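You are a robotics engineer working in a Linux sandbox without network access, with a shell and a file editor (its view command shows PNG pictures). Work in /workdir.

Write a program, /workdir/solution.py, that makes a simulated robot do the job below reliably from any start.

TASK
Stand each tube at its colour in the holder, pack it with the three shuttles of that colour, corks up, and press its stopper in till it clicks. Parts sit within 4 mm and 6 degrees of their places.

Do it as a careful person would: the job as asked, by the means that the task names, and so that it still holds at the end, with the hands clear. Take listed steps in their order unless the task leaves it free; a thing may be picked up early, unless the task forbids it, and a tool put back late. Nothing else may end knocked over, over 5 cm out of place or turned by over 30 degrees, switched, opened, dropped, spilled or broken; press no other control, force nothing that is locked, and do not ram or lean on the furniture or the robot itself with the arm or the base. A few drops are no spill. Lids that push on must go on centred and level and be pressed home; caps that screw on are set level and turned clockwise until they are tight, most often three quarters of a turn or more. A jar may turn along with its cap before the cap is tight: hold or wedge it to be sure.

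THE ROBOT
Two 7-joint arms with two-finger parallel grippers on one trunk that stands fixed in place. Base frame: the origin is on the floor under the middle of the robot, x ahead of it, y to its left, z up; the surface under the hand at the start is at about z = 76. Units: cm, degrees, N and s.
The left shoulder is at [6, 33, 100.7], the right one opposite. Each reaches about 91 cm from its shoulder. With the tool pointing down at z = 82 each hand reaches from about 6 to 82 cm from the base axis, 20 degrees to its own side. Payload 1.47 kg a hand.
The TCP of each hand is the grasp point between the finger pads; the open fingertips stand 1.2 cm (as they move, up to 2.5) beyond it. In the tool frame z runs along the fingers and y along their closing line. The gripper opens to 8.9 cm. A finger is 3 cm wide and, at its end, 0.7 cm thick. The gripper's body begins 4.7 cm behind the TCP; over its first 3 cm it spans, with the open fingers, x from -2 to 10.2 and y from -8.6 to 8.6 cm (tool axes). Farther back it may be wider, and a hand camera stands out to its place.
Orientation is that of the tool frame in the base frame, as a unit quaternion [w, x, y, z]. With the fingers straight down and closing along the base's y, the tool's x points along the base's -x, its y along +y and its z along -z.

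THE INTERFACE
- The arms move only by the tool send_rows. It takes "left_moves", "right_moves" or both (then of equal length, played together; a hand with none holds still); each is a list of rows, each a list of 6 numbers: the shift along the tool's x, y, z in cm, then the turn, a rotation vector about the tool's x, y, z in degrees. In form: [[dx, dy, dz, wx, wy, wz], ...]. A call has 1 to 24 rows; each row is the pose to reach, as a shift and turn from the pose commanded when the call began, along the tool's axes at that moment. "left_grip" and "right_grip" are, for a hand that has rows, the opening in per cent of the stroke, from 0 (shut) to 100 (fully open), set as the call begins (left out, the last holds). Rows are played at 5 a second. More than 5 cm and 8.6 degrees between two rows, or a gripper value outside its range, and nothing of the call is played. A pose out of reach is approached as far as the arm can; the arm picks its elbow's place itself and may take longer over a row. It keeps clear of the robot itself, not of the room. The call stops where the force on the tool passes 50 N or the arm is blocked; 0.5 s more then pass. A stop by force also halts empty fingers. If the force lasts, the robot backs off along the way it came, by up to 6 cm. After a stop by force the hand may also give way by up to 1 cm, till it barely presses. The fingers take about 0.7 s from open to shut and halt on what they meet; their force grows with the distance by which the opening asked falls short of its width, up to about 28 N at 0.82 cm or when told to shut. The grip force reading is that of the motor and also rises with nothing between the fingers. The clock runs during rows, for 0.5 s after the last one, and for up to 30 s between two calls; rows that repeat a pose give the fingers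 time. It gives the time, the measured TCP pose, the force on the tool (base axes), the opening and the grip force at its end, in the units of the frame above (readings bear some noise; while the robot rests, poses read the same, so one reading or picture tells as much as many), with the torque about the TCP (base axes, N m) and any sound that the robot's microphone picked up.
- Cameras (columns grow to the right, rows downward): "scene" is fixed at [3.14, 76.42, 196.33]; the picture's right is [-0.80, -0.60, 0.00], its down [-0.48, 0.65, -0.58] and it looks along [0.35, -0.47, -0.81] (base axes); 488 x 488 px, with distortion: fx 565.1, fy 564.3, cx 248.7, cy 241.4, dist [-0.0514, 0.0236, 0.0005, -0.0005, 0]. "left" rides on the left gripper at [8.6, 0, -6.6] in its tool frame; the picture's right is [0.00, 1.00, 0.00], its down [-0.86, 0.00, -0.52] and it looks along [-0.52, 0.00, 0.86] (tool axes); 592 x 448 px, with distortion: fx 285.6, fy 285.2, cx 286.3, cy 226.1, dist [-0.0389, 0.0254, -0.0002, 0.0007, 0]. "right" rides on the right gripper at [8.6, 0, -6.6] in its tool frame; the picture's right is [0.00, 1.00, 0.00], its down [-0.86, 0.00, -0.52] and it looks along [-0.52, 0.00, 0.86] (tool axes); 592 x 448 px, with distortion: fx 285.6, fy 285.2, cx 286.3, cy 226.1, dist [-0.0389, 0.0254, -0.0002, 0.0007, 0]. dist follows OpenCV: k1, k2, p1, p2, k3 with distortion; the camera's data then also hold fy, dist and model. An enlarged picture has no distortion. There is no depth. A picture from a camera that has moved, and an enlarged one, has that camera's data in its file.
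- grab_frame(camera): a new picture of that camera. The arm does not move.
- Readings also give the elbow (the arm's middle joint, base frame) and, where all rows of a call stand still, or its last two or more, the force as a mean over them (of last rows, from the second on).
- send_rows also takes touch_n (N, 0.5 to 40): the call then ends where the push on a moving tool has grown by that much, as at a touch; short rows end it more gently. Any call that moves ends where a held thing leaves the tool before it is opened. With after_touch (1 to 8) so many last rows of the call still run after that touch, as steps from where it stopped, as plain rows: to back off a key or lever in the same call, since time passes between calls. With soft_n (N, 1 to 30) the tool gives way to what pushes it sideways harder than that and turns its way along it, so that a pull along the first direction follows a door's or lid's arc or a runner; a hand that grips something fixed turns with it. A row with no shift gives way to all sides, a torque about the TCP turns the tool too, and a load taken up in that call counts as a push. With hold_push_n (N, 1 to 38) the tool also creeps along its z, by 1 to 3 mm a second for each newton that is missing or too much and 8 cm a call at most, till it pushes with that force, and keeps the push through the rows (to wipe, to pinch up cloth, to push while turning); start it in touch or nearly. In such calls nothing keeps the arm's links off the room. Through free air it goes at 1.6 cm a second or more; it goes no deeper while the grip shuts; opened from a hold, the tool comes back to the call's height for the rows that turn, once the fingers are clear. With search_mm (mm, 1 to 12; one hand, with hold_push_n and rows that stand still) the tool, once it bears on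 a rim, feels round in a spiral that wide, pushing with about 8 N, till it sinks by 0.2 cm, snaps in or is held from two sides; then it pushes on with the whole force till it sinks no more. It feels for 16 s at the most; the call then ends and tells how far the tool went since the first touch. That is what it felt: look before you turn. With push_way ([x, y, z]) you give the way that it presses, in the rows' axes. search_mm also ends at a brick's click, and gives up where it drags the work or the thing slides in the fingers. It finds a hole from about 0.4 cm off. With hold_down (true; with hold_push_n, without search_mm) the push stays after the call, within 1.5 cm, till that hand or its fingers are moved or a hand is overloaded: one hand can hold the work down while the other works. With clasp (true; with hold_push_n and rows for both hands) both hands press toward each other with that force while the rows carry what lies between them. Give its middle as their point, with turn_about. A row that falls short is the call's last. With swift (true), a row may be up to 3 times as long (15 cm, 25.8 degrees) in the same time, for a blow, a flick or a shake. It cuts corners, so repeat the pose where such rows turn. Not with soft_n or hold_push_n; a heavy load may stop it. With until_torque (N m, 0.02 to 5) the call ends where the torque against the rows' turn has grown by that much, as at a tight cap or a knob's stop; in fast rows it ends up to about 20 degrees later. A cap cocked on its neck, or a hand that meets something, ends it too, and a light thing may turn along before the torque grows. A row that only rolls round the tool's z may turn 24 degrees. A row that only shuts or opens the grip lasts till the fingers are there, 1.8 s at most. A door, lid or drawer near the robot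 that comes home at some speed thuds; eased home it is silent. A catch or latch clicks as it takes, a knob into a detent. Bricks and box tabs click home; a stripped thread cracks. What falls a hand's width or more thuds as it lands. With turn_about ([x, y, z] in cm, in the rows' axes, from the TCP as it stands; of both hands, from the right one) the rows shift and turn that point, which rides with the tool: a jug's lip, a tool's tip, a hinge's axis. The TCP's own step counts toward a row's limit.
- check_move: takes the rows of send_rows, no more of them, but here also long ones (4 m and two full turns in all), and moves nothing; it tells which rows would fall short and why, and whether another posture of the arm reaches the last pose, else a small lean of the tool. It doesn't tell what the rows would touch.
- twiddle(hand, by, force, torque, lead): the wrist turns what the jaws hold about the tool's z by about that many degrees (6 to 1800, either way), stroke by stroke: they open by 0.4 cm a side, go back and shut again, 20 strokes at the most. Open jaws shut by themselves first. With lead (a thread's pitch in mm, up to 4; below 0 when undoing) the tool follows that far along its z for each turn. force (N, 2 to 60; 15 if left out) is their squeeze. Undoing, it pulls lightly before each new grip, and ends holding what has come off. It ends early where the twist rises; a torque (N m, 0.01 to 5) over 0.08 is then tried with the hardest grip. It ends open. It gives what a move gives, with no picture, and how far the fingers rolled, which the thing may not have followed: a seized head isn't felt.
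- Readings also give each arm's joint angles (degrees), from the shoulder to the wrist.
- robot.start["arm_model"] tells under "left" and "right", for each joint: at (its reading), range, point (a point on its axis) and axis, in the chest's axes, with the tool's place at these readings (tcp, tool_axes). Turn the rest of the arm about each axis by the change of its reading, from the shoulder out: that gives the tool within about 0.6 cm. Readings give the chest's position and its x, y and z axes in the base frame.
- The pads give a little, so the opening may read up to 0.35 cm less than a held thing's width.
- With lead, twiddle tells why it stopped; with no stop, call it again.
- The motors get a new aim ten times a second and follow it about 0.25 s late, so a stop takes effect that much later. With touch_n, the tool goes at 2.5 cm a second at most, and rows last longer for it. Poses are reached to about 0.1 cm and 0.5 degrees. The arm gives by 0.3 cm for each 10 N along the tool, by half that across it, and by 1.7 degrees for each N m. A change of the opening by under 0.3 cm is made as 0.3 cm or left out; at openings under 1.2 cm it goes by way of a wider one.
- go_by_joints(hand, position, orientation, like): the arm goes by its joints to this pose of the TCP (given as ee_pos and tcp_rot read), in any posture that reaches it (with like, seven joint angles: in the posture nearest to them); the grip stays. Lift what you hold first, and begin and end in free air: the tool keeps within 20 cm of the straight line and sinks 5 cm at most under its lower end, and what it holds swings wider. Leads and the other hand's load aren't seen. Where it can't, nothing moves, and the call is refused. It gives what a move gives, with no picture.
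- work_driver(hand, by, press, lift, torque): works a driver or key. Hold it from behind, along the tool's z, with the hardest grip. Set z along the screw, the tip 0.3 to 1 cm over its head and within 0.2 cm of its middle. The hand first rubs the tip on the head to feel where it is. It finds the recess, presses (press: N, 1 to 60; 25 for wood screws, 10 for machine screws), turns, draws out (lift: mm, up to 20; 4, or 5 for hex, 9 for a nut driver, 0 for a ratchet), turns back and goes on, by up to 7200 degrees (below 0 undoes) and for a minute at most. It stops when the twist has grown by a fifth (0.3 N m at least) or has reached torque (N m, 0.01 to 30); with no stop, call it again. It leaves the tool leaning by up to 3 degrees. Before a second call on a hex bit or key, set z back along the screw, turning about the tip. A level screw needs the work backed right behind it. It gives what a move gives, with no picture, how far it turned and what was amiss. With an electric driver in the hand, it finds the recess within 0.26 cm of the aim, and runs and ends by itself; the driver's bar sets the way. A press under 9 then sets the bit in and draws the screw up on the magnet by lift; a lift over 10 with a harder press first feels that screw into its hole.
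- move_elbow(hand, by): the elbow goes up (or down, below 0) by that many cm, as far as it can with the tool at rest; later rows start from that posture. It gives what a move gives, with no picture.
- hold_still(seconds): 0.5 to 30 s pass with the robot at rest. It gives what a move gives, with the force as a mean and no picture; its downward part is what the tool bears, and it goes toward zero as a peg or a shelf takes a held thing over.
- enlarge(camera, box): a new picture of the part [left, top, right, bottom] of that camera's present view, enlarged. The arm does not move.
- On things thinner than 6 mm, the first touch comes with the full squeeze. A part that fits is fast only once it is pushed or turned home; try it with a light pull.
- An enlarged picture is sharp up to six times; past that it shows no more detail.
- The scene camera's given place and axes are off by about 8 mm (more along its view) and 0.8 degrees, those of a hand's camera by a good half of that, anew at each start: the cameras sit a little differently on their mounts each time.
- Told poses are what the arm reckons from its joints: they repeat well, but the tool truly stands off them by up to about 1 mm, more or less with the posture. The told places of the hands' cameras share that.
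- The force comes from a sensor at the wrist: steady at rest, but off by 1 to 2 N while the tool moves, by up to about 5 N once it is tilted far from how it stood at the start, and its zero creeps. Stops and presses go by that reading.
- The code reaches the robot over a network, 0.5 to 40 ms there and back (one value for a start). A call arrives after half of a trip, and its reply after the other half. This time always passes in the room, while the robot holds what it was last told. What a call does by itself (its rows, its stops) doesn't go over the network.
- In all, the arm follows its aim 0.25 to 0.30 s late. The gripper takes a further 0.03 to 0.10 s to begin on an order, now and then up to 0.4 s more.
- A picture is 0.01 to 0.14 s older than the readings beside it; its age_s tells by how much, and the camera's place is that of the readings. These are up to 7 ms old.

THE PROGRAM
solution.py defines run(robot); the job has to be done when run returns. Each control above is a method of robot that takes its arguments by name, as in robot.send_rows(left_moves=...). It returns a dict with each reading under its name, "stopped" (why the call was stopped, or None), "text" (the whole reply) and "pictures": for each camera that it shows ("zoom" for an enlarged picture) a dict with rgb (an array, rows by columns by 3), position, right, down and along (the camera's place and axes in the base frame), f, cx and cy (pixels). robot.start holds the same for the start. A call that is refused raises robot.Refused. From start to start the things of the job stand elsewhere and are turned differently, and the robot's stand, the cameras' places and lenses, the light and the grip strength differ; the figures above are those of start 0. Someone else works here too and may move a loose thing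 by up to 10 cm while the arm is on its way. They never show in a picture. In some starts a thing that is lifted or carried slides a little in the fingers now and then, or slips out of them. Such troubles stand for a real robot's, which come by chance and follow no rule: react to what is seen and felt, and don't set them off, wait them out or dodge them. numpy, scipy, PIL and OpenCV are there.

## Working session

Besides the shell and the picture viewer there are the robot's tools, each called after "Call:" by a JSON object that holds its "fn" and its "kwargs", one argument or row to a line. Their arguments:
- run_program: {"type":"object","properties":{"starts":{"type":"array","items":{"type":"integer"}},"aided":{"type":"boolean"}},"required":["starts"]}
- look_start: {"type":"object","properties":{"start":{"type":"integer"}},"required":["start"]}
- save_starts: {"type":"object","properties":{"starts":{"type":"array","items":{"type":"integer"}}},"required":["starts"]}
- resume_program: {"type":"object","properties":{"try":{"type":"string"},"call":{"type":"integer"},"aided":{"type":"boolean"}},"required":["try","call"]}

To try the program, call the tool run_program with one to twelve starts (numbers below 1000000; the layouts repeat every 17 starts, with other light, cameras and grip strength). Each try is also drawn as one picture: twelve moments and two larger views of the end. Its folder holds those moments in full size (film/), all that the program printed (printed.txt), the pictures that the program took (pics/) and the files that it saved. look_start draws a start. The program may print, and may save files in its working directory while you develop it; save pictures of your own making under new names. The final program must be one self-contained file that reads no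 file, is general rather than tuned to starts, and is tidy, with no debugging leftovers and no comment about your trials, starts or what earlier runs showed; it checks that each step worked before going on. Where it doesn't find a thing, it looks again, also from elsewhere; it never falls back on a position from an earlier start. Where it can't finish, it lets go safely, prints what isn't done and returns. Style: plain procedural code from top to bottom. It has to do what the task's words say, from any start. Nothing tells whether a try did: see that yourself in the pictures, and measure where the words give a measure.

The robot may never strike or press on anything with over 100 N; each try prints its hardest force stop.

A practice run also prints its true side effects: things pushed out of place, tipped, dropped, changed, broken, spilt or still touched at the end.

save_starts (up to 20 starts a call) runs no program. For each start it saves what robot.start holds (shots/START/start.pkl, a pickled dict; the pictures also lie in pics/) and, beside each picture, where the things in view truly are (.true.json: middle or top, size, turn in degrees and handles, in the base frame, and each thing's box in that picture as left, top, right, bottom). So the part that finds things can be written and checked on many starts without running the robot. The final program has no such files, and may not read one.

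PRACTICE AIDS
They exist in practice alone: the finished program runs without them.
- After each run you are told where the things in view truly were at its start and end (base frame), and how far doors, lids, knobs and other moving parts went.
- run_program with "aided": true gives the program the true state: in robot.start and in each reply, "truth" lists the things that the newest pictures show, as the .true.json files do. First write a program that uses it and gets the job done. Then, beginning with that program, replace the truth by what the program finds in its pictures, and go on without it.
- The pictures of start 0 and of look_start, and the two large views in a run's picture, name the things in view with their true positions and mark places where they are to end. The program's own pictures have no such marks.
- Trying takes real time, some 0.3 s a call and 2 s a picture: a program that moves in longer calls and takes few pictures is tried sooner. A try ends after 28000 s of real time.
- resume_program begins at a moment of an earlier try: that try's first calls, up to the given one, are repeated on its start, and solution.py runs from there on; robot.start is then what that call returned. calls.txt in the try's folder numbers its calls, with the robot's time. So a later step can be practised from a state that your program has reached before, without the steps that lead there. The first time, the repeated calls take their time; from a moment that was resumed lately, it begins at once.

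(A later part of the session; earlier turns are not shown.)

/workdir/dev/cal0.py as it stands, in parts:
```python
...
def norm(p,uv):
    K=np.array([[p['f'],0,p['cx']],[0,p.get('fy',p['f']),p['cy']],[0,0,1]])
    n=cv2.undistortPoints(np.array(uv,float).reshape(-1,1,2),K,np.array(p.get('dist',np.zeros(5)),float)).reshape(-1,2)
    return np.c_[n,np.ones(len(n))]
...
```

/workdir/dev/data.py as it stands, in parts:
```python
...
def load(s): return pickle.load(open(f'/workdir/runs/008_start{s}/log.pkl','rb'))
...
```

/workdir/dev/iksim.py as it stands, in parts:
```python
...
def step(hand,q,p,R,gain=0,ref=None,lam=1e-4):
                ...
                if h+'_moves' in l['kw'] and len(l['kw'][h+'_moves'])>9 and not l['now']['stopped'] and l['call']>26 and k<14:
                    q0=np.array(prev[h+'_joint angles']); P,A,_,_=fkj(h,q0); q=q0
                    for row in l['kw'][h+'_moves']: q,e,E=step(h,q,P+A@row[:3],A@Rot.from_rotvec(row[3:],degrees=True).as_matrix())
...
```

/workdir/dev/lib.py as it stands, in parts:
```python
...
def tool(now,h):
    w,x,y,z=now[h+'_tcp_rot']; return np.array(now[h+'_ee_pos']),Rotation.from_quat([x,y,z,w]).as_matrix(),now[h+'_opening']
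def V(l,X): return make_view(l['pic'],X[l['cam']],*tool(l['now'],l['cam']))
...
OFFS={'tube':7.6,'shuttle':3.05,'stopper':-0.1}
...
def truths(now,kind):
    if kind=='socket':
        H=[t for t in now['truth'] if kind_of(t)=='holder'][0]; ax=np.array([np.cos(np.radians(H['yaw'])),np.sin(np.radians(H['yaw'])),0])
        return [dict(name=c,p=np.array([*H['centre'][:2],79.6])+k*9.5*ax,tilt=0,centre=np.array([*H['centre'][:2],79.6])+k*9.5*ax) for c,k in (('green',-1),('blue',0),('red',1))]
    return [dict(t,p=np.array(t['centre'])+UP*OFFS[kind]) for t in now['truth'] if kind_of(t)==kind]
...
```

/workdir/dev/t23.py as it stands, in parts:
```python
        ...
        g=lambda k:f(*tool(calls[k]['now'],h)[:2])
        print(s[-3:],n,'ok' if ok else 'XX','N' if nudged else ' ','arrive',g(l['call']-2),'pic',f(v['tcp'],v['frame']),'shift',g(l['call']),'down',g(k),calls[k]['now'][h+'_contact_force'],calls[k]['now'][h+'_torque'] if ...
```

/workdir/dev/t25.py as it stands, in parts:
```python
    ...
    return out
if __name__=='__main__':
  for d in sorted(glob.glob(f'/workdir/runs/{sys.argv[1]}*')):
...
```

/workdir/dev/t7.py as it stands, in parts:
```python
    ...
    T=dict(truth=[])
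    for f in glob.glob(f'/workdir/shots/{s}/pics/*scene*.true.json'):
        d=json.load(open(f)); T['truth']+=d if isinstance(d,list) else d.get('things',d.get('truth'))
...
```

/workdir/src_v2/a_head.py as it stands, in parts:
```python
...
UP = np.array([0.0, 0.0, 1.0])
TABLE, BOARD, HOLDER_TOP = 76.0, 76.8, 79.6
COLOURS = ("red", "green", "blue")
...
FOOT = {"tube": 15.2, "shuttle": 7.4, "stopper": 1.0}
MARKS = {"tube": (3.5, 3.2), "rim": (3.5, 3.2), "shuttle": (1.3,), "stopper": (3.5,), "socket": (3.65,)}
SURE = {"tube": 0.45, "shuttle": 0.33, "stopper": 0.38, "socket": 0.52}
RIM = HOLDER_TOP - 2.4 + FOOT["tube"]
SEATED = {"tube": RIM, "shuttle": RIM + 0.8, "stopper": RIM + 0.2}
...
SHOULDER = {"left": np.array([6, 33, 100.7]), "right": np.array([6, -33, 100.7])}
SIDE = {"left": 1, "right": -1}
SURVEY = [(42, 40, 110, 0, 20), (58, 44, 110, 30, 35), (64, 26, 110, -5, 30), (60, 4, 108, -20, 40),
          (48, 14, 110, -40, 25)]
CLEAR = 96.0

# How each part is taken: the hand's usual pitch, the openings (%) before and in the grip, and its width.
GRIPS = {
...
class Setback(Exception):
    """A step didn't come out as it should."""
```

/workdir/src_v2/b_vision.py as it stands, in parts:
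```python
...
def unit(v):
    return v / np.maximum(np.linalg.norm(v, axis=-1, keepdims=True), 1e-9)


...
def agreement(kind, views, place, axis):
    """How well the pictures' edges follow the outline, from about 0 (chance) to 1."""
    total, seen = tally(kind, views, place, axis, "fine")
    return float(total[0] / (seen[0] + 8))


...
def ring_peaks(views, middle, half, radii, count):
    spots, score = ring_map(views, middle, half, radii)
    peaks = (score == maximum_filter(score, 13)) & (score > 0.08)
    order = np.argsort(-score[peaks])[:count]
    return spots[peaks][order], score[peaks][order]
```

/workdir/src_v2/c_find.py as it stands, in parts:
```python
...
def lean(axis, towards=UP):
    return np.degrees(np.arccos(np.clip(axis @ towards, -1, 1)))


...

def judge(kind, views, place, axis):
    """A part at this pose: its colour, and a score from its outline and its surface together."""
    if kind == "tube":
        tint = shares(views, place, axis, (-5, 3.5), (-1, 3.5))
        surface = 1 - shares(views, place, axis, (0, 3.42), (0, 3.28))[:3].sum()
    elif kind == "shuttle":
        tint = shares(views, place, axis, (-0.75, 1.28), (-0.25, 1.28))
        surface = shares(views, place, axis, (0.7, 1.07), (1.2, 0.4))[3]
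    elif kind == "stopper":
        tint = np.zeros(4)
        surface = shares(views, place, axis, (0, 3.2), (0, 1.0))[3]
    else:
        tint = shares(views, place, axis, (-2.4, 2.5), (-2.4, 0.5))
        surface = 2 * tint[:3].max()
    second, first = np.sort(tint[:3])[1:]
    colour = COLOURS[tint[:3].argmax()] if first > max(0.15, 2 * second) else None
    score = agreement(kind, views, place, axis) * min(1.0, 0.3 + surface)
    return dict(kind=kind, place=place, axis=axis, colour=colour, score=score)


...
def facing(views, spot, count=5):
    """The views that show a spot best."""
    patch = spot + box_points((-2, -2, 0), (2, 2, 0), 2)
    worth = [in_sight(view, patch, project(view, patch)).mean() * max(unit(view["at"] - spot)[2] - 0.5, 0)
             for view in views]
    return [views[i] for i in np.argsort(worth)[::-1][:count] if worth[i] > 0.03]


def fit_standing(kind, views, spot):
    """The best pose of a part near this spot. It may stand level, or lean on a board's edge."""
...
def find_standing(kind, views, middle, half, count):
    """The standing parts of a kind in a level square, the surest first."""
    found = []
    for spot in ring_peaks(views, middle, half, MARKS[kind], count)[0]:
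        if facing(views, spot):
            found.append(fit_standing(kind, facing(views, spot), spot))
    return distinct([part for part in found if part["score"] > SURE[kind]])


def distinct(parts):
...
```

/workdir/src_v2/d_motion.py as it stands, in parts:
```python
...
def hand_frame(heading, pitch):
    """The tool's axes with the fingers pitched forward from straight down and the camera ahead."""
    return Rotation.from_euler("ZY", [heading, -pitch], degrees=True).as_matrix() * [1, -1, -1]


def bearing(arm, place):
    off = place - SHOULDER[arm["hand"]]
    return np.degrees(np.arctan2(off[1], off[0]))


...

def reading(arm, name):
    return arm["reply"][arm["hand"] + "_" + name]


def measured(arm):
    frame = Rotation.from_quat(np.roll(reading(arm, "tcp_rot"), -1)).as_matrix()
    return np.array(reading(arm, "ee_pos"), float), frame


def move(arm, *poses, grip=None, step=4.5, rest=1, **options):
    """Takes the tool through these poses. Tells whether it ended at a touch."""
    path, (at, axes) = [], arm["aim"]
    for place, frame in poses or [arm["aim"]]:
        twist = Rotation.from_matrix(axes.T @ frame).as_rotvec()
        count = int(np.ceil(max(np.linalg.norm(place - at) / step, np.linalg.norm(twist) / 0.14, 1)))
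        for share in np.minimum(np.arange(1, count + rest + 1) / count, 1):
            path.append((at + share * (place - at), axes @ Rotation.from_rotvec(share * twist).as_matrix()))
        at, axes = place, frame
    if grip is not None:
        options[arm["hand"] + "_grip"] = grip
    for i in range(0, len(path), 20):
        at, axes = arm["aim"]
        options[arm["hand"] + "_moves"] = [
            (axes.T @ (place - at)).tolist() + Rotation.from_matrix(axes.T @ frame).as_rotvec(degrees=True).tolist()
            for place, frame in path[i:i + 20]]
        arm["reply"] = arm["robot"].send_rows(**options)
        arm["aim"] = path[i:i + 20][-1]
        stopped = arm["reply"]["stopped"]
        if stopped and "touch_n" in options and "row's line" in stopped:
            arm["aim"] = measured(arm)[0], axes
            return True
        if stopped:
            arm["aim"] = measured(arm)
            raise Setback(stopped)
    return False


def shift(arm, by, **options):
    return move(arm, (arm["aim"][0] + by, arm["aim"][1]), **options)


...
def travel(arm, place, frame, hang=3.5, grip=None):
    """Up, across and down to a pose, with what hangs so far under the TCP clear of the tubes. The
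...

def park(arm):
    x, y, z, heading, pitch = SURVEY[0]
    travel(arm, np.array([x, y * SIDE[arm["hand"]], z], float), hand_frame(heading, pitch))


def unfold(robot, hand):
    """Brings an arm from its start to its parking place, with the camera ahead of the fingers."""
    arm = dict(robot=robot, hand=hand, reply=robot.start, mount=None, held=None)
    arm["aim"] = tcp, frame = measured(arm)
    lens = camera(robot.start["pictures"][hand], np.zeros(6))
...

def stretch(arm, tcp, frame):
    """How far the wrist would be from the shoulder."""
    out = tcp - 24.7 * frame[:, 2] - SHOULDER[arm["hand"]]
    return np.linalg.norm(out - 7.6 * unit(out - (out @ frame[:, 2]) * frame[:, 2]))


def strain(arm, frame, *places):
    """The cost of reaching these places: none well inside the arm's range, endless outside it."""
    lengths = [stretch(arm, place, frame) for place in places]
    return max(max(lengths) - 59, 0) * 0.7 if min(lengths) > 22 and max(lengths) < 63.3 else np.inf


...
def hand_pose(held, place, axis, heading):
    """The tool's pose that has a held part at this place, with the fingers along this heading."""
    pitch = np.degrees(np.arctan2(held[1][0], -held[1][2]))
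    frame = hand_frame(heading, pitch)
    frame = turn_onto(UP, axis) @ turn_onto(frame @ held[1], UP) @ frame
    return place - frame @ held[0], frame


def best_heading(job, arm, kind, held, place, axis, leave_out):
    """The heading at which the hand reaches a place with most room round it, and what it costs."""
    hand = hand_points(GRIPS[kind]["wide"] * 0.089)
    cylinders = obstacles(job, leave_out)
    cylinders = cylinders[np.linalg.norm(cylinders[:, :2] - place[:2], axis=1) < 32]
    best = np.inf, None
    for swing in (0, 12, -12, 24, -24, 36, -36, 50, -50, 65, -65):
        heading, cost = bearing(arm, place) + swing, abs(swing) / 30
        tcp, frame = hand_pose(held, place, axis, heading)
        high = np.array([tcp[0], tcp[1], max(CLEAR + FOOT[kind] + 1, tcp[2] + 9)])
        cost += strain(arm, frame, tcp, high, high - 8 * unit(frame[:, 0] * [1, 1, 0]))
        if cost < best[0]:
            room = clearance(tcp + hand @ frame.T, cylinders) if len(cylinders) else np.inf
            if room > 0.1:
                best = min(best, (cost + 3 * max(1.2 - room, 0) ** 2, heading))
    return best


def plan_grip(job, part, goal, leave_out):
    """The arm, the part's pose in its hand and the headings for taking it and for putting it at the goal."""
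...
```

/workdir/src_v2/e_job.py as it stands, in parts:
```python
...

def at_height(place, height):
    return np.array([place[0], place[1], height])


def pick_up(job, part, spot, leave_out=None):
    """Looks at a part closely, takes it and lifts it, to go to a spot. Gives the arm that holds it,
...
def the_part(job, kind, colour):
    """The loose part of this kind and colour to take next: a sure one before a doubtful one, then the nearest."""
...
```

```bash
cd /workdir; python3 - <<'E'
import re
def sub(path, old, new, count=1):
    s=open(path).read(); assert old in s, (path, old[:60]); open(path,'w').write(s.replace(old,new,count))
sub('src/a_head.py','''CLEAR = 96.0
''','''POSTURE = [-10, -30, 0, 135, 0, 55, 0]
CLEAR = 96.0
''')
sub('src/c_find.py','''def judge(kind, views, place, axis):
    """A part at this pose: its colour, and a score from its outline and its surface together."""
''','''def surface_of(kind, views, place, axis):
    """The colour of a part at this pose, and how like such a part its surface looks (0.3 to 1)."""
''')
sub('src/c_find.py','''    colour = COLOURS[tint[:3].argmax()] if first > max(0.15, 2 * second) else None
    score = agreement(kind, views, place, axis) * min(1.0, 0.3 + surface)
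    return dict(kind=kind, place=place, axis=axis, colour=colour, score=score)
''','''    return COLOURS[tint[:3].argmax()] if first > max(0.15, 2 * second) else None, min(1.0, 0.3 + surface)


def judge(kind, views, place, axis):
    """A part at this pose, with its colour and a score from its outline and its surface together."""
    colour, likeness = surface_of(kind, views, place, axis)
    return dict(kind=kind, place=place, axis=axis, colour=colour, score=agreement(kind, views, place, axis) * likeness)
''')
sub('src/c_find.py','''    found = []
    for spot in ring_peaks(views, middle, half, MARKS[kind], count)[0]:
        if facing(views, spot):
            found.append(fit_standing(kind, facing(views, spot), spot))
    return distinct([part for part in found if part["score"] > SURE[kind]])
''','''    spots, scores = ring_peaks(views, middle, half, MARKS[kind], 5 * count)
    tries = [(score, spot, facing(views, spot)) for spot, score in zip(spots, scores)]
    tries.sort(key=lambda one: -one[0] * surface_of(kind, one[2], one[1], UP)[1])
    found = [fit_standing(kind, near, spot) for _, spot, near in tries[:count] if near]
    return distinct([part for part in found if part["score"] > SURE[kind]])
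''')
sub('src/d_motion.py','''        if stopped:
            arm["aim"] = measured(arm)
            raise Setback(stopped)
    return False
''','''        gap = np.linalg.norm(measured(arm)[0] - arm["aim"][0]) - 0.04 * np.linalg.norm(reading(arm, "contact_force"))
        if stopped or gap > 0.35:
            arm["aim"] = measured(arm)
            raise Setback(stopped or "the arm fell short of its aim")
    return False
''')
sub('src/d_motion.py','''def park(arm):
    x, y, z, heading, pitch = SURVEY[0]
    travel(arm, np.array([x, y * SIDE[arm["hand"]], z], float), hand_frame(heading, pitch))
''','''def survey_pose(arm, station, aside=(0, 0)):
    x, y, z, heading, pitch = station
    side = SIDE[arm["hand"]]
    return np.array([x + aside[0], (y + aside[1]) * side, z], float), hand_frame(heading * side, pitch)


def unwind(arm, place, frame):
    """Goes by the joints to a pose, with the elbow up and the wrist unwound."""
    turn = np.roll(Rotation.from_matrix(frame).as_quat(), 1)
    arm["reply"] = arm["robot"].go_by_joints(hand=arm["hand"], position=place.tolist(), orientation=turn.tolist(),
                                             like=POSTURE)
    arm["aim"] = measured(arm) if arm["reply"]["stopped"] else (place, frame)
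    if arm["reply"]["stopped"]:
        raise Setback(arm["reply"]["stopped"])


def park(arm, hang=0.0):
    """Goes to the arm's parking place. There it unwinds the joints if straight moves have wound them up."""
    place, frame = survey_pose(arm, SURVEY[0])
    place[2] = max(place[2], CLEAR + 6 + hang)
    travel(arm, place, frame)
    if max(abs(angle) for angle in reading(arm, "joint angles")[2::2]) > 25 or reading(arm, "joint angles")[5] < 0:
        unwind(arm, place, frame)
''')
sub('src/d_motion.py','''    x, y, z, heading, pitch = SURVEY[0]
    place, turned = np.array([x, y * SIDE[hand], z], float), hand_frame(heading, pitch)
    move(arm, (np.array([tcp[0], tcp[1], z]), frame), (place, frame), grip=100)
    arm["reply"] = robot.go_by_joints(hand=hand, position=place.tolist(), like=[-10, -30, 0, 135, 0, 55, 0],
                                      orientation=np.roll(Rotation.from_matrix(turned).as_quat(), 1).tolist())
    arm["aim"] = place, turned
    return arm
''','''    place, turned = survey_pose(arm, SURVEY[0])
    move(arm, (at_height(tcp, place[2]), frame), (place, frame), grip=100)
    unwind(arm, place, turned)
    return arm
''')
sub('src/d_motion.py','''def stretch(arm, tcp, frame):
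    """How far the wrist would be from the shoulder."""
    out = tcp - 24.7 * frame[:, 2] - SHOULDER[arm["hand"]]
    return np.linalg.norm(out - 7.6 * unit(out - (out @ frame[:, 2]) * frame[:, 2]))


def strain(arm, frame, *places):
    """The cost of reaching these places: none well inside the arm's range, endless outside it."""
    lengths = [stretch(arm, place, frame) for place in places]
    return max(max(lengths) - 59, 0) * 0.7 if min(lengths) > 22 and max(lengths) < 63.3 else np.inf
''','''def strain(arm, tcp, frame):
    """The cost of a pose: none well inside the arm's range and with the wrist bent, endless out of reach."""
    along = frame[:, 2]
    out = tcp - 24.7 * along - SHOULDER[arm["hand"]]
    out = out - 7.6 * unit(out - (out @ along) * along)
    far = np.linalg.norm(out)
    if not 22 < far < 63.3:
        return np.inf
    slope = np.arcsin(out[2] / far) - np.arccos((346 + far ** 2) / (70.2 * far)) - 0.22
    ahead = unit(out * [1, 1, 0])
    bend = np.hypot(max(along @ (np.sin(slope) * ahead - np.cos(slope) * UP), 0), along @ np.cross(UP, ahead))
    return 0.7 * max(far - 59, 0) + BEND[0] * max(BEND[1] - bend, 0)
''')
sub('src/d_motion.py','''        cost += strain(arm, frame, tcp, high, high - 8 * unit(frame[:, 0] * [1, 1, 0]))
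''','''        cost += max(strain(arm, spot, frame) for spot in (tcp, high, high - 8 * unit(frame[:, 0] * [1, 1, 0])))
''')
sub('src/d_motion.py','''def reading(arm, name):''','''def at_height(place, height):
    return np.array([place[0], place[1], height])


def reading(arm, name):''')
sub('src/e_job.py','''def at_height(place, height):
    return np.array([place[0], place[1], height])


''','')
sub('src/a_head.py','CLEAR = 96.0\n','CLEAR = 96.0\nBEND = [8, 0.3]\n')
E
cat > dev/mock.py <<'E'
from lib import *
import json,glob,iksim,kin
class Bot:
    def __init__(s): s.q={h:np.array(POSTURE,float) for h in SIDE}; s.cmd={}; s.tr=[]; s.unw=0
    def rep(s):
        r=dict(stopped=None,text='')
        for h in SIDE:
            P,A,_,E=iksim.fkj(h,s.q[h]); r.update({h+'_ee_pos':P,h+'_tcp_rot':np.roll(Rotation.from_matrix(A).as_quat(),1),h+'_contact_force':[0,0,0],h+'_joint angles':list(s.q[h])})
        return r
    def go_by_joints(s,hand,position,orientation,like):
        R=Rotation.from_quat(np.roll(orientation,-1)).as_matrix(); s.q[hand]=iksim.step(hand,np.array(like,float),np.array(position),R)[0]; s.cmd[hand]=np.array(position),R; s.unw+=1
        return s.rep()
    def send_rows(s,**k):
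        for h in SIDE:
            if h+'_moves' in k:
                P,A=s.cmd[h]; last=np.zeros(6)
                for row in np.array(k[h+'_moves']):
                    if np.allclose(row,last): continue
                    for x in ((row+last)/2,row):
                        s.cmd[h]=P+A@x[:3],A@Rotation.from_rotvec(x[3:],degrees=True).as_matrix()
                        s.q[h],e,E=iksim.step(h,s.q[h],*s.cmd[h])
                    last=row; s.tr.append((*s.q[h],E[1]*SIDE[h],E[2],e))
                if len(s.tr) and s.tr[-1][-1]>0.3: s.cmd[h]=iksim.fkj(h,s.q[h])[:2]
        return s.rep()
def layout(s):
    T=dict(truth=[])
    for f in glob.glob(f'/workdir/shots/{s}/pics/*scene*.true.json'):
        d=json.load(open(f)); T['truth']+=d if isinstance(d,list) else d.get('things',d.get('truth'))
    return {t['name']:t['p'] for t in truths(T,'socket')},[dict(kind=k,place=t['p'],axis=UP,score=1,colour=([c for c in COLOURS if c in t['name']]+[None])[0]) for k in OFFS for t in truths(T,k)]
def cycle(job,bot,part,goal,lo):
    kind=part['kind']; arm,held,heading=plan_grip(job,part,at_height(goal,SEATED[kind]),lo); bot.tr=[]; note=''
    try:
        tcp,frame=hand_pose(held,part['place'],part['axis'],heading); ahead=unit(frame[:,0]*[1,1,0]); above=at_height(tcp,max(CLEAR+3.5,tcp[2]+7))
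        travel(arm,above-7*ahead+8*np.cross(ahead,UP)*SIDE[arm['hand']],frame); move(arm,(above,frame),(tcp+6*UP,frame),step=3); move(arm,(tcp+4*part['axis'],frame),(tcp,frame),step=2); shift(arm,3*UP)
        job['parts']=[q for q in job['parts'] if q is not part]
        mouth=at_height(goal,HOLDER_TOP if kind=='tube' else RIM); hd=best_heading(job,arm,kind,held,at_height(mouth,SEATED[kind]),UP,lo)[1]
        tcp,frame=hand_pose(held,at_height(mouth,CLEAR)+FOOT[kind]*UP,UP,hd); ahead=unit(frame[:,0]*[1,1,0])
        for i,off in enumerate((6*np.cross(ahead,UP)*-SIDE[arm['hand']]-7*ahead,-8*ahead)):
            travel(arm,tcp+off,frame,hang=tcp[2]-CLEAR)
            if i==0 and bot.q[arm['hand']][5]<0: note+='F'; park(arm,FOOT[kind]); travel(arm,tcp+off,frame,hang=tcp[2]-CLEAR)
        move(arm,(tcp,frame),hand_pose(held,at_height(mouth,SEATED[kind]),UP,hd)); park(arm)
    except Setback as e: note+='S'; unwind(arm,*survey_pose(arm,SURVEY[0]))
    T=np.array(bot.tr)
    return dict(note=note,j6=T[:,5].min(),lim=abs(T[:,[0,2,4,6]]).max(),ey=T[:,7].max(),ez=T[:,8].min(),pitch=round(np.degrees(np.arctan2(held[1][0],-held[1][2]))),sw=round(heading-bearing(arm,part['place'])),kind=kind,p=part['place'],lean=lean(part['axis']))
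def sim(s,seed):
    rng=np.random.default_rng(seed*100+s); bot=Bot(); job=dict(arms=[dict(hand=h,robot=bot,held=None) for h in SIDE],blanks=[]); job['sockets'],job['parts']=layout(s); out=[]
    for a in job['arms']: unwind(a,*survey_pose(a,SURVEY[0]))
    for p in job['parts']:
        if p['kind']=='shuttle' and seed and rng.random()<0.5:
            t=rng.uniform(0,6.3); d=np.array([np.cos(t),np.sin(t),0]); q=p['place']+rng.uniform(3,10)*d
            if all(np.linalg.norm((q-o['place'])[:2])>6.5 for o in job['parts'] if o is not p) and all(np.linalg.norm((q-o)[:2])>9 for o in job['sockets'].values()):
                p['place']=q; t=rng.uniform(0,6.3)
                if rng.random()<0.6: p['axis']=unit(UP+0.22*np.array([np.cos(t),np.sin(t),0]))
    for c in COLOURS:
        t=the_part(job,'tube',c); out.append(cycle(job,bot,t,job['sockets'][c],None)); t['place']=at_height(job['sockets'][c],RIM); job['parts'].append(t)
    for k,cs in (('shuttle',COLOURS*3),('stopper',COLOURS)):
        for c in cs:
            t=the_part(job,'tube',c)
            try: p=the_part(job,k,c if k=='shuttle' else None)
            except Setback: continue
            try: out.append(cycle(job,bot,p,t['place'],t))
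            except Setback: print('noplan',s,seed,p['place'],p['axis'])
    return out
if __name__=='__main__':
    BEND[:]=eval(sys.argv[1]); O=[dict(o,s=s) for seed in eval(sys.argv[2]) for s in range(17) for o in sim(s,seed)]
    from collections import Counter
    print(BEND,len(O),Counter(o['note'] for o in O),'j6<5',sum(o['j6']<5 for o in O),'lim',np.sort([o['lim'] for o in O])[-5:],'ey',np.sort([o['ey'] for o in O])[-5:],'ez',min(o['ez'] for o in O))
    print(sorted(Counter(o['pitch'] for o in O if o['kind']=='shuttle').items()),sorted(Counter(abs(o['sw']) for o in O).items()))
    for o in O:
        if o['note'] or o['ey']>48: print({k:(round(v) if isinstance(v,float) else v) for k,v in o.items()})
E
cd dev; (time python3 mock.py "[0,0.3]" "[1]" > /tmp/m0.txt 2>&1) & python3 mock.py "[8,0.3]" "[1]" > /tmp/m1.txt 2>&1; wait; cut -c1-260 /tmp/m0.txt /tmp/m1.txt
```

```text
[0, 0.3] 255 Counter({'': 255}) j6<5 149 lim [151.41 154.3  173.75 175.   175.  ] ey [58.38 58.47 58.86 58.86 59.6 ] ez 113.30101532226286
[(23, 1), (28, 1), (33, 134), (38, 11), (43, 4), (53, 2)] [(0, 233), (12, 5), (24, 8), (36, 8), (50, 1)]
{'note': '', 'j6': 14, 'lim': 145, 'ey': 55, 'ez': 118, 'pitch': 33, 'sw': 0, 'kind': 'shuttle', 'p': array([ 74.4 , -13.5 ,  83.95]), 'lean': 0, 's': 1}
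{'note': '', 'j6': 5, 'lim': 154, 'ey': 56, 'ez': 118, 'pitch': 40, 'sw': 0, 'kind': 'tube', 'p': array([69.2, 21.3, 92. ]), 'lean': 0, 's': 3}
{'note': '', 'j6': 15, 'lim': 143, 'ey': 58, 'ez': 115, 'pitch': 38, 'sw': 0, 'kind': 'shuttle', 'p': array([ 76.  , -30.5 ,  84.15]), 'lean': 0, 's': 3}
{'note': '', 'j6': 16, 'lim': 144, 'ey': 56, 'ez': 118, 'pitch': 33, 'sw': 0, 'kind': 'shuttle', 'p': array([ 61.4 , -44.38,  84.15]), 'lean': 12, 's': 4}
{'note': '', 'j6': 16, 'lim': 117, 'ey': 58, 'ez': 115, 'pitch': 40, 'sw': -50, 'kind': 'tube', 'p': array([63.6, 26.2, 92. ]), 'lean': 0, 's': 7}
{'note': '', 'j6': 21, 'lim': 150, 'ey': 54, 'ez': 117, 'pitch': 33, 'sw': 0, 'kind': 'shuttle', 'p': array([ 80.02, -28.97,  84.15]), 'lean': 0, 's': 7}
{'note': '', 'j6': -35, 'lim': 175, 'ey': 59, 'ez': 114, 'pitch': 53, 'sw': 0, 'kind': 'shuttle', 'p': array([ 68.  , -22.3 ,  84.15]), 'lean': 0, 's': 9}
{'note': '', 'j6': -23, 'lim': 175, 'ey': 59, 'ez': 114, 'pitch': 53, 'sw': 0, 'kind': 'shuttle', 'p': array([ 75.8 , -14.5 ,  84.15]), 'lean': 0, 's': 9}
{'note': '', 'j6': 8, 'lim': 68, 'ey': 48, 'ez': 114, 'pitch': 33, 'sw': 36, 'kind': 'shuttle', 'p': array([ 42.5 , -18.82,  84.15]), 'lean': 0, 's': 11}
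{'note': '', 'j6': -5, 'lim': 72, 'ey': 49, 'ez': 122, 'pitch': 33, 'sw': 0, 'kind': 'shuttle', 'p': array([ 53.4 , -16.1 ,  84.15]), 'lean': 0, 's': 13}
{'note': '', 'j6': 17, 'lim': 151, 'ey': 60, 'ez': 113, 'pitch': 43, 'sw': 0, 'kind': 'shuttle', 'p': array([ 77.98, -15.04,  84.15]), 'lean': 12, 's': 13}
{'note': '', 'j6': -18, 'lim': 141, 'ey': 58, 'ez': 115, 'pitch': 33, 'sw': 0, 'kind': 'shuttle', 'p': array([ 73.04, -26.3 ,  83.95]), 'lean': 12, 's': 14}
[8, 0.3] 255 Counter({'': 254, 'S': 1}) j6<5 17 lim [152.71 152.92 166.52 167.84 175.  ] ey [57.17 57.52 57.58 58.21 58.68] ez 112.00440941020203
[(23, 4), (28, 16), (33, 117), (38, 14), (48, 2)] [(0, 65), (12, 12), (24, 121), (36, 55), (50, 2)]
{'note': '', 'j6': 18, 'lim': 87, 'ey': 50, 'ez': 122, 'pitch': 33, 'sw': 24, 'kind': 'shuttle', 'p': array([ 58.6 , -27.8 ,  84.15]), 'lean': 0, 's': 0}
{'note': '', 'j6': 21, 'lim': 103, 'ey': 57, 'ez': 117, 'pitch': 35, 'sw': -24, 'kind': 'tube', 'p': array([68.1, 22.2, 92. ]), 'lean': 0, 's': 2}
{'note': '', 'j6': 10, 'lim': 153, 'ey': 52, 'ez': 120, 'pitch': 40, 'sw': 24, 'kind': 'tube', 'p': array([69.2, 21.3, 92. ]), 'lean': 0, 's': 3}
{'note': '', 'j6': 17, 'lim': 101, 'ey': 57, 'ez': 116, 'pitch': 38, 'sw': 24, 'kind': 'shuttle', 'p': array([ 60.77, -19.08,  84.15]), 'lean': 0, 's': 3}
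{'note': '', 'j6': 17, 'lim': 107, 'ey': 49, 'ez': 122, 'pitch': 35, 'sw': -24, 'kind': 'stopper', 'p': array([58.8, 21.2, 77.9]), 'lean': 0, 's': 3}
{'note': '', 'j6': 20, 'lim': 90, 'ey': 51, 'ez': 121, 'pitch': 33, 'sw': 24, 'kind': 'shuttle', 'p': array([ 59.7 , -34.7 ,  84.15]), 'lean': 0, 's': 6}
{'note': '', 'j6': 22, 'lim': 99, 'ey': 55, 'ez': 119, 'pitch': 35, 'sw': -50, 'kind': 'tube', 'p': array([63.6, 26.2, 92. ]), 'lean': 0, 's': 7}
{'note': '', 'j6': 15, 'lim': 86, 'ey': 50, 'ez': 122, 'pitch': 33, 'sw': 24, 'kind': 'shuttle', 'p': array([55.2 , -6.7 , 84.15]), 'lean': 0, 's': 8}
{'note': '', 'j6': 24, 'lim': 107, 'ey': 57, 'ez': 116, 'pitch': 33, 'sw': 24, 'kind': 'shuttle', 'p': array([ 63.  , -14.5 ,  84.15]), 'lean': 0, 's': 8}
{'note': '', 'j6': 14, 'lim': 153, 'ey': 53, 'ez': 120, 'pitch': 33, 'sw': 24, 'kind': 'shuttle', 'p': array([60.4 , -5.  , 84.15]), 'lean': 0, 's': 9}
{'note': 'S', 'j6': -11, 'lim': 175, 'ey': 45, 'ez': 121, 'pitch': 48, 'sw': 24, 'kind': 'shuttle', 'p': array([ 68.  , -22.3 ,  84.15]), 'lean': 0, 's': 9}
{'note': '', 'j6': 22, 'lim': 142, 'ey': 57, 'ez': 112, 'pitch': 38, 'sw': 0, 'kind': 'shuttle', 'p': array([79.2 , -1.8 , 83.85]), 'lean': 0, 's': 9}
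{'note': '', 'j6': 26, 'lim': 144, 'ey': 58, 'ez': 116, 'pitch': 40, 'sw': 24, 'kind': 'tube', 'p': array([68.5, 21.8, 92. ]), 'lean': 0, 's': 10}
{'note': '', 'j6': -4, 'lim': 124, 'ey': 56, 'ez': 118, 'pitch': 38, 'sw': 24, 'kind': 'shuttle', 'p': array([ 55.3 , -18.5 ,  83.85]), 'lean': 0, 's': 10}
{'note': '', 'j6': 17, 'lim': 96, 'ey': 56, 'ez': 117, 'pitch': 38, 'sw': 24, 'kind': 'shuttle', 'p': array([ 68.  , -37.3 ,  84.15]), 'lean': 0, 's': 10}
{'note': '', 'j6': 3, 'lim': 125, 'ey': 49, 'ez': 123, 'pitch': 33, 'sw': 24, 'kind': 'shuttle', 'p': array([ 58.  , -24.5 ,  84.15]), 'lean': 0, 's': 11}
{'note': '', 'j6': 18, 'lim': 86, 'ey': 52, 'ez': 121, 'pitch': 33, 'sw': 24, 'kind': 'shuttle', 'p': array([55.5 , -6.5 , 84.15]), 'lean': 0, 's': 12}
{'note': '', 'j6': 8, 'lim': 146, 'ey': 57, 'ez': 116, 'pitch': 33, 'sw': -24, 'kind': 'shuttle', 'p': array([ 63.5 , -14.  ,  84.15]), 'lean': 0, 's': 12}
{'note': '', 'j6': 18, 'lim': 105, 'ey': 57, 'ez': 117, 'pitch': 38, 'sw': 24, 'kind': 'shuttle', 'p': array([55.7 , -7.7 , 84.15]), 'lean': 0, 's': 13}
{'note': '', 'j6': 23, 'lim': 141, 'ey': 58, 'ez': 115, 'pitch': 33, 'sw': -24, 'kind': 'shuttle', 'p': array([ 63.7 , -15.3 ,  84.15]), 'lean': 0, 's': 13}
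{'note': '', 'j6': 19, 'lim': 95, 'ey': 52, 'ez': 119, 'pitch': 38, 'sw': 24, 'kind': 'shuttle', 'p': array([ 63.9 , -23.1 ,  84.15]), 'lean': 0, 's': 13}
{'note': '', 'j6': 26, 'lim': 149, 'ey': 59, 'ez': 115, 'pitch': 38, 'sw': 0, 'kind': 'shuttle', 'p': array([ 77.98, -15.04,  84.15]), 'lean': 12, 's': 13}
{'note': '', 'j6': 3, 'lim': 128, 'ey': 51, 'ez': 122, 'pitch': 33, 'sw': 24, 'kind': 'shuttle', 'p': array([ 51.2 , -12.2 ,  84.15]), 'lean': 0, 's': 14}
{'note': '', 'j6': 22, 'lim': 89, 'ey': 53, 'ez': 120, 'pitch': 33, 'sw': 24, 'kind': 'shuttle', 'p': array([ 59.3 , -19.6 ,  84.15]), 'lean': 0, 's': 14}
{'note': '', 'j6': 21, 'lim': 87, 'ey': 53, 'ez': 120, 'pitch': 33, 'sw': 24, 'kind': 'shuttle', 'p': array([ 59.  , -11.8 ,  84.15]), 'lean': 0, 's': 14}
{'note': '', 'j6': 20, 'lim': 79, 'ey': 51, 'ez': 121, 'pitch': 33, 'sw': 24, 'kind': 'shuttle', 'p': array([ 67.1 , -19.3 ,  84.15]), 'lean': 0, 's': 14}
{'note': '', 'j6': 21, 'lim': 87, 'ey': 50, 'ez': 122, 'pitch': 33, 'sw': 24, 'kind': 'shuttle', 'p': array([ 59.9 , -27.5 ,  84.15]), 'lean': 0, 's': 15}
{'note': '', 'j6': 19, 'lim': 89, 'ey': 52, 'ez': 120, 'pitch': 38, 'sw': 24, 'kind': 'shuttle', 'p': array([ 68.6 , -29.5 ,  84.15]), 'lean': 0, 's': 15}
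{'note': '', 'j6': 19, 'lim': 72, 'ey': 50, 'ez': 120, 'pitch': 38, 'sw': 24, 'kind': 'shuttle', 'p': array([ 76.3 , -21.6 ,  84.15]), 'lean': 0, 's': 15}
{'note': '', 'j6': 31, 'lim': 144, 'ey': 58, 'ez': 116, 'pitch': 35, 'sw': 24, 'kind': 'tube', 'p': array([68.7, 20.9, 92. ]), 'lean': 0, 's': 16}
{'note': '', 'j6': 15, 'lim': 83, 'ey': 48, 'ez': 123, 'pitch': 33, 'sw': 24, 'kind': 'shuttle', 'p': array([ 68.  , -29.5 ,  84.15]), 'lean': 0, 's': 16}
real	0m32.508s
user	0m31.804s
sys	0m0.324s
```

```bash
cd /workdir; python3 - <<'E'
def sub(path, old, new, count=1):
    s=open(path).read(); assert old in s, (path, old[:60]); open(path,'w').write(s.replace(old,new,count))
sub('src/d_motion.py','''def move(arm, *poses,''','''def wrist_of(arm, tcp, frame):
    """About where the wrist is, from the shoulder."""
    along = frame[:, 2]
    out = tcp - 24.7 * along - SHOULDER[arm["hand"]]
    return out - 7.6 * unit(out - (out @ along) * along)


def keep_elbow_up(arm):
    """Straight moves let the elbow drift sideways, where it might meet a wall."""
    aside = unit(np.cross(UP, wrist_of(arm, *arm["aim"])))
    if abs((reading(arm, "elbow") - SHOULDER[arm["hand"]]) @ aside) > BEND[2]:
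        arm["reply"] = arm["robot"].move_elbow(hand=arm["hand"], by=20)


def move(arm, *poses,''')
sub('src/d_motion.py','''    for i in range(0, len(path), 20):
''','''    batch = BEND[3] if step > 4 else 24
    for i in range(0, len(path), batch):
''')
sub('src/d_motion.py','path[i:i + 20]]','path[i:i + batch]]')
sub('src/d_motion.py','path[i:i + 20][-1]','path[i:i + batch][-1]')
sub('src/d_motion.py','''            raise Setback(stopped or "the arm fell short of its aim")
''','''            raise Setback(stopped or "the arm fell short of its aim")
        if step > 4:
            keep_elbow_up(arm)
''')
sub('src/d_motion.py','''    along = frame[:, 2]
    out = tcp - 24.7 * along - SHOULDER[arm["hand"]]
    out = out - 7.6 * unit(out - (out @ along) * along)
    far =''','''    along, out = frame[:, 2], wrist_of(arm, tcp, frame)
    far =''')
sub('dev/mock.py','''    def send_rows(''','''    def move_elbow(s,hand,by):
        q=s.q[hand]; s.elb=getattr(s,'elb',0)+1
        for it in range(200):
            P,A,J,E=iksim.fkj(hand,q); n=np.linalg.svd(J)[2][-1]; c=[]
            for sg in (1,-1):
                q2,e,E2=iksim.step(hand,q+sg*4*n,*s.cmd[hand])
                if abs(q2[[0,2,4,6]]).max()<max(168,abs(q[[0,2,4,6]]).max()) and e<0.1: c.append((E2[2],q2))
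            if not c or max(x[0] for x in c)<E[2]+0.01: break
            q=max(c,key=lambda x:x[0])[1]
        s.q[hand]=q; return s.rep()
    def send_rows(''')
sub('dev/mock.py',"h+'_contact_force':[0,0,0],","h+'_contact_force':[0,0,0],h+'_elbow':E,")
sub('dev/mock.py',"bot.tr=[]; note=''","bot.tr=[]; note=''; bot.elb=0")
sub('dev/mock.py',"return dict(note=note,","return dict(note=note,elb=bot.elb,")
sub('dev/mock.py',"'ez',min(o['ez'] for o in O))","'ez',min(o['ez'] for o in O),'elb',np.mean([o['elb'] for o in O]))")
sub('dev/mock.py',"    for o in O:\n","    for o in O[:999 if len(sys.argv)>3 else 0]:\n")
E
cd dev; (python3 mock.py "[0,0.3,4,6]" "[1]"; python3 mock.py "[8,0.2,4,6]" "[1]" ) > /tmp/m0.txt 2>&1 & (python3 mock.py "[8,0.3,4,6]" "[1]"; python3 mock.py "[4,0.2,4,6]" "[1]") > /tmp/m1.txt 2>&1; wait; cut -c1-260 /tmp/m0.txt /tmp/m1.txt
```

```text
[0, 0.3, 4, 6] 255 Counter({'': 254, 'S': 1}) j6<5 161 lim [ 87.28  95.9   98.68 101.65 163.3 ] ey [45.88 46.07 46.9  47.16 48.51] ez 111.63123783712197 elb 2.4196078431372547
[(23, 1), (28, 1), (33, 134), (38, 11), (43, 4), (53, 2)] [(0, 233), (12, 5), (24, 8), (36, 8), (50, 1)]
[8, 0.2, 4, 6] 255 Counter({'': 254, 'S': 1}) j6<5 24 lim [107.15 116.17 117.16 120.26 175.  ] ey [45.1  45.23 45.62 46.45 49.87] ez 103.35413448224519 elb 2.231372549019608
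[(23, 1), (28, 18), (33, 118), (38, 11), (43, 3), (53, 2)] [(0, 96), (12, 49), (24, 100), (36, 9), (50, 1)]
[8, 0.3, 4, 6] 255 Counter({'': 255}) j6<5 1 lim [106.86 107.65 109.7  112.94 117.21] ey [45.69 45.71 46.5  46.77 47.42] ez 114.93167332851826 elb 2.164705882352941
[(23, 4), (28, 16), (33, 117), (38, 14), (48, 2)] [(0, 65), (12, 12), (24, 121), (36, 55), (50, 2)]
[4, 0.2, 4, 6] 255 Counter({'': 254, 'S': 1}) j6<5 118 lim [116.36 116.51 119.24 121.28 175.  ] ey [45.22 45.23 45.52 46.45 50.15] ez 103.35413448224519 elb 2.235294117647059
[(23, 1), (33, 136), (38, 11), (43, 3), (53, 2)] [(0, 98), (12, 139), (24, 8), (36, 9), (50, 1)]
```

```bash
cd /workdir; python3 - <<'E'
def sub(path, old, new, count=1):
    s=open(path).read(); assert old in s, (path, old[:60]); open(path,'w').write(s.replace(old,new,count))
sub('src/d_motion.py','''    return 0.7 * max(far - 59, 0) + BEND[0] * max(BEND[1] - bend, 0)''','''    return 0.7 * max(far - 59, 0) + BEND[0] * max(BEND[1] - bend, 0) + 0.1 * max(out[1] * SIDE[arm["hand"]], 0)''')
sub('dev/mock.py',"if o['note'] or o['ey']>48","if o['note'] or o['ey']>49 or o['j6']<0 or o['lim']>150")
E
cd dev; python3 mock.py "[8,0.3,4,6]" "[0,2,3,4,5]" v > /tmp/m0.txt 2>&1 & python3 mock.py "[8,0.3,4,6]" "[6,7,8,9,10]" v > /tmp/m1.txt 2>&1; wait; cut -c1-260 /tmp/m0.txt /tmp/m1.txt
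```

```text
[8, 0.3, 4, 6] 1275 Counter({'': 1274, 'S': 1}) j6<5 9 lim [134.62 138.08 141.24 172.24 175.  ] ey [47.15 47.15 47.46 48.41 50.81] ez 114.52508142541133 elb 2.334901960784314
[(18, 1), (23, 16), (28, 71), (33, 599), (38, 61), (43, 7), (48, 10)] [(0, 266), (12, 65), (24, 644), (36, 292), (65, 8)]
{'note': '', 'elb': 3, 'j6': -6, 'lim': 122, 'ey': 43, 'ez': 119, 'pitch': 38, 'sw': 12, 'kind': 'shuttle', 'p': array([ 65.04, -28.81,  84.15]), 'lean': 12, 's': 13}
{'note': '', 'elb': 5, 'j6': 14, 'lim': 172, 'ey': 42, 'ez': 115, 'pitch': 43, 'sw': -12, 'kind': 'shuttle', 'p': array([ 84.94, -16.21,  83.95]), 'lean': 0, 's': 16}
{'note': '', 'elb': 6, 'j6': -20, 'lim': 93, 'ey': 51, 'ez': 121, 'pitch': 33, 'sw': 12, 'kind': 'shuttle', 'p': array([ 54.92, -45.1 ,  84.15]), 'lean': 12, 's': 5}
[8, 0.3, 4, 6] 1275 Counter({'': 1274, 'S': 1}) j6<5 12 lim [130.02 132.88 133.62 172.9  175.  ] ey [47.63 47.69 48.02 48.1  48.87] ez 107.4298339442933 elb 2.3419607843137253
[(23, 14), (28, 68), (33, 607), (38, 62), (43, 3), (48, 10), (53, 1)] [(0, 272), (12, 71), (24, 625), (36, 299), (50, 3), (65, 5)]
{'note': '', 'elb': 4, 'j6': -6, 'lim': 118, 'ey': 43, 'ez': 119, 'pitch': 38, 'sw': 12, 'kind': 'shuttle', 'p': array([ 65.82, -25.72,  84.15]), 'lean': 12, 's': 13}
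{'note': '', 'elb': 5, 'j6': 14, 'lim': 173, 'ey': 42, 'ez': 114, 'pitch': 43, 'sw': -12, 'kind': 'shuttle', 'p': array([ 84.77, -14.81,  83.95]), 'lean': 0, 's': 16}
{'note': '', 'elb': 3, 'j6': -15, 'lim': 94, 'ey': 43, 'ez': 121, 'pitch': 33, 'sw': 0, 'kind': 'shuttle', 'p': array([ 47.27, -20.79,  83.85]), 'lean': 12, 's': 8}
{'note': 'S', 'elb': 5, 'j6': -2, 'lim': 175, 'ey': 38, 'ez': 107, 'pitch': 38, 'sw': 24, 'kind': 'shuttle', 'p': array([ 78.06, -19.11,  84.15]), 'lean': 12, 's': 13}
```

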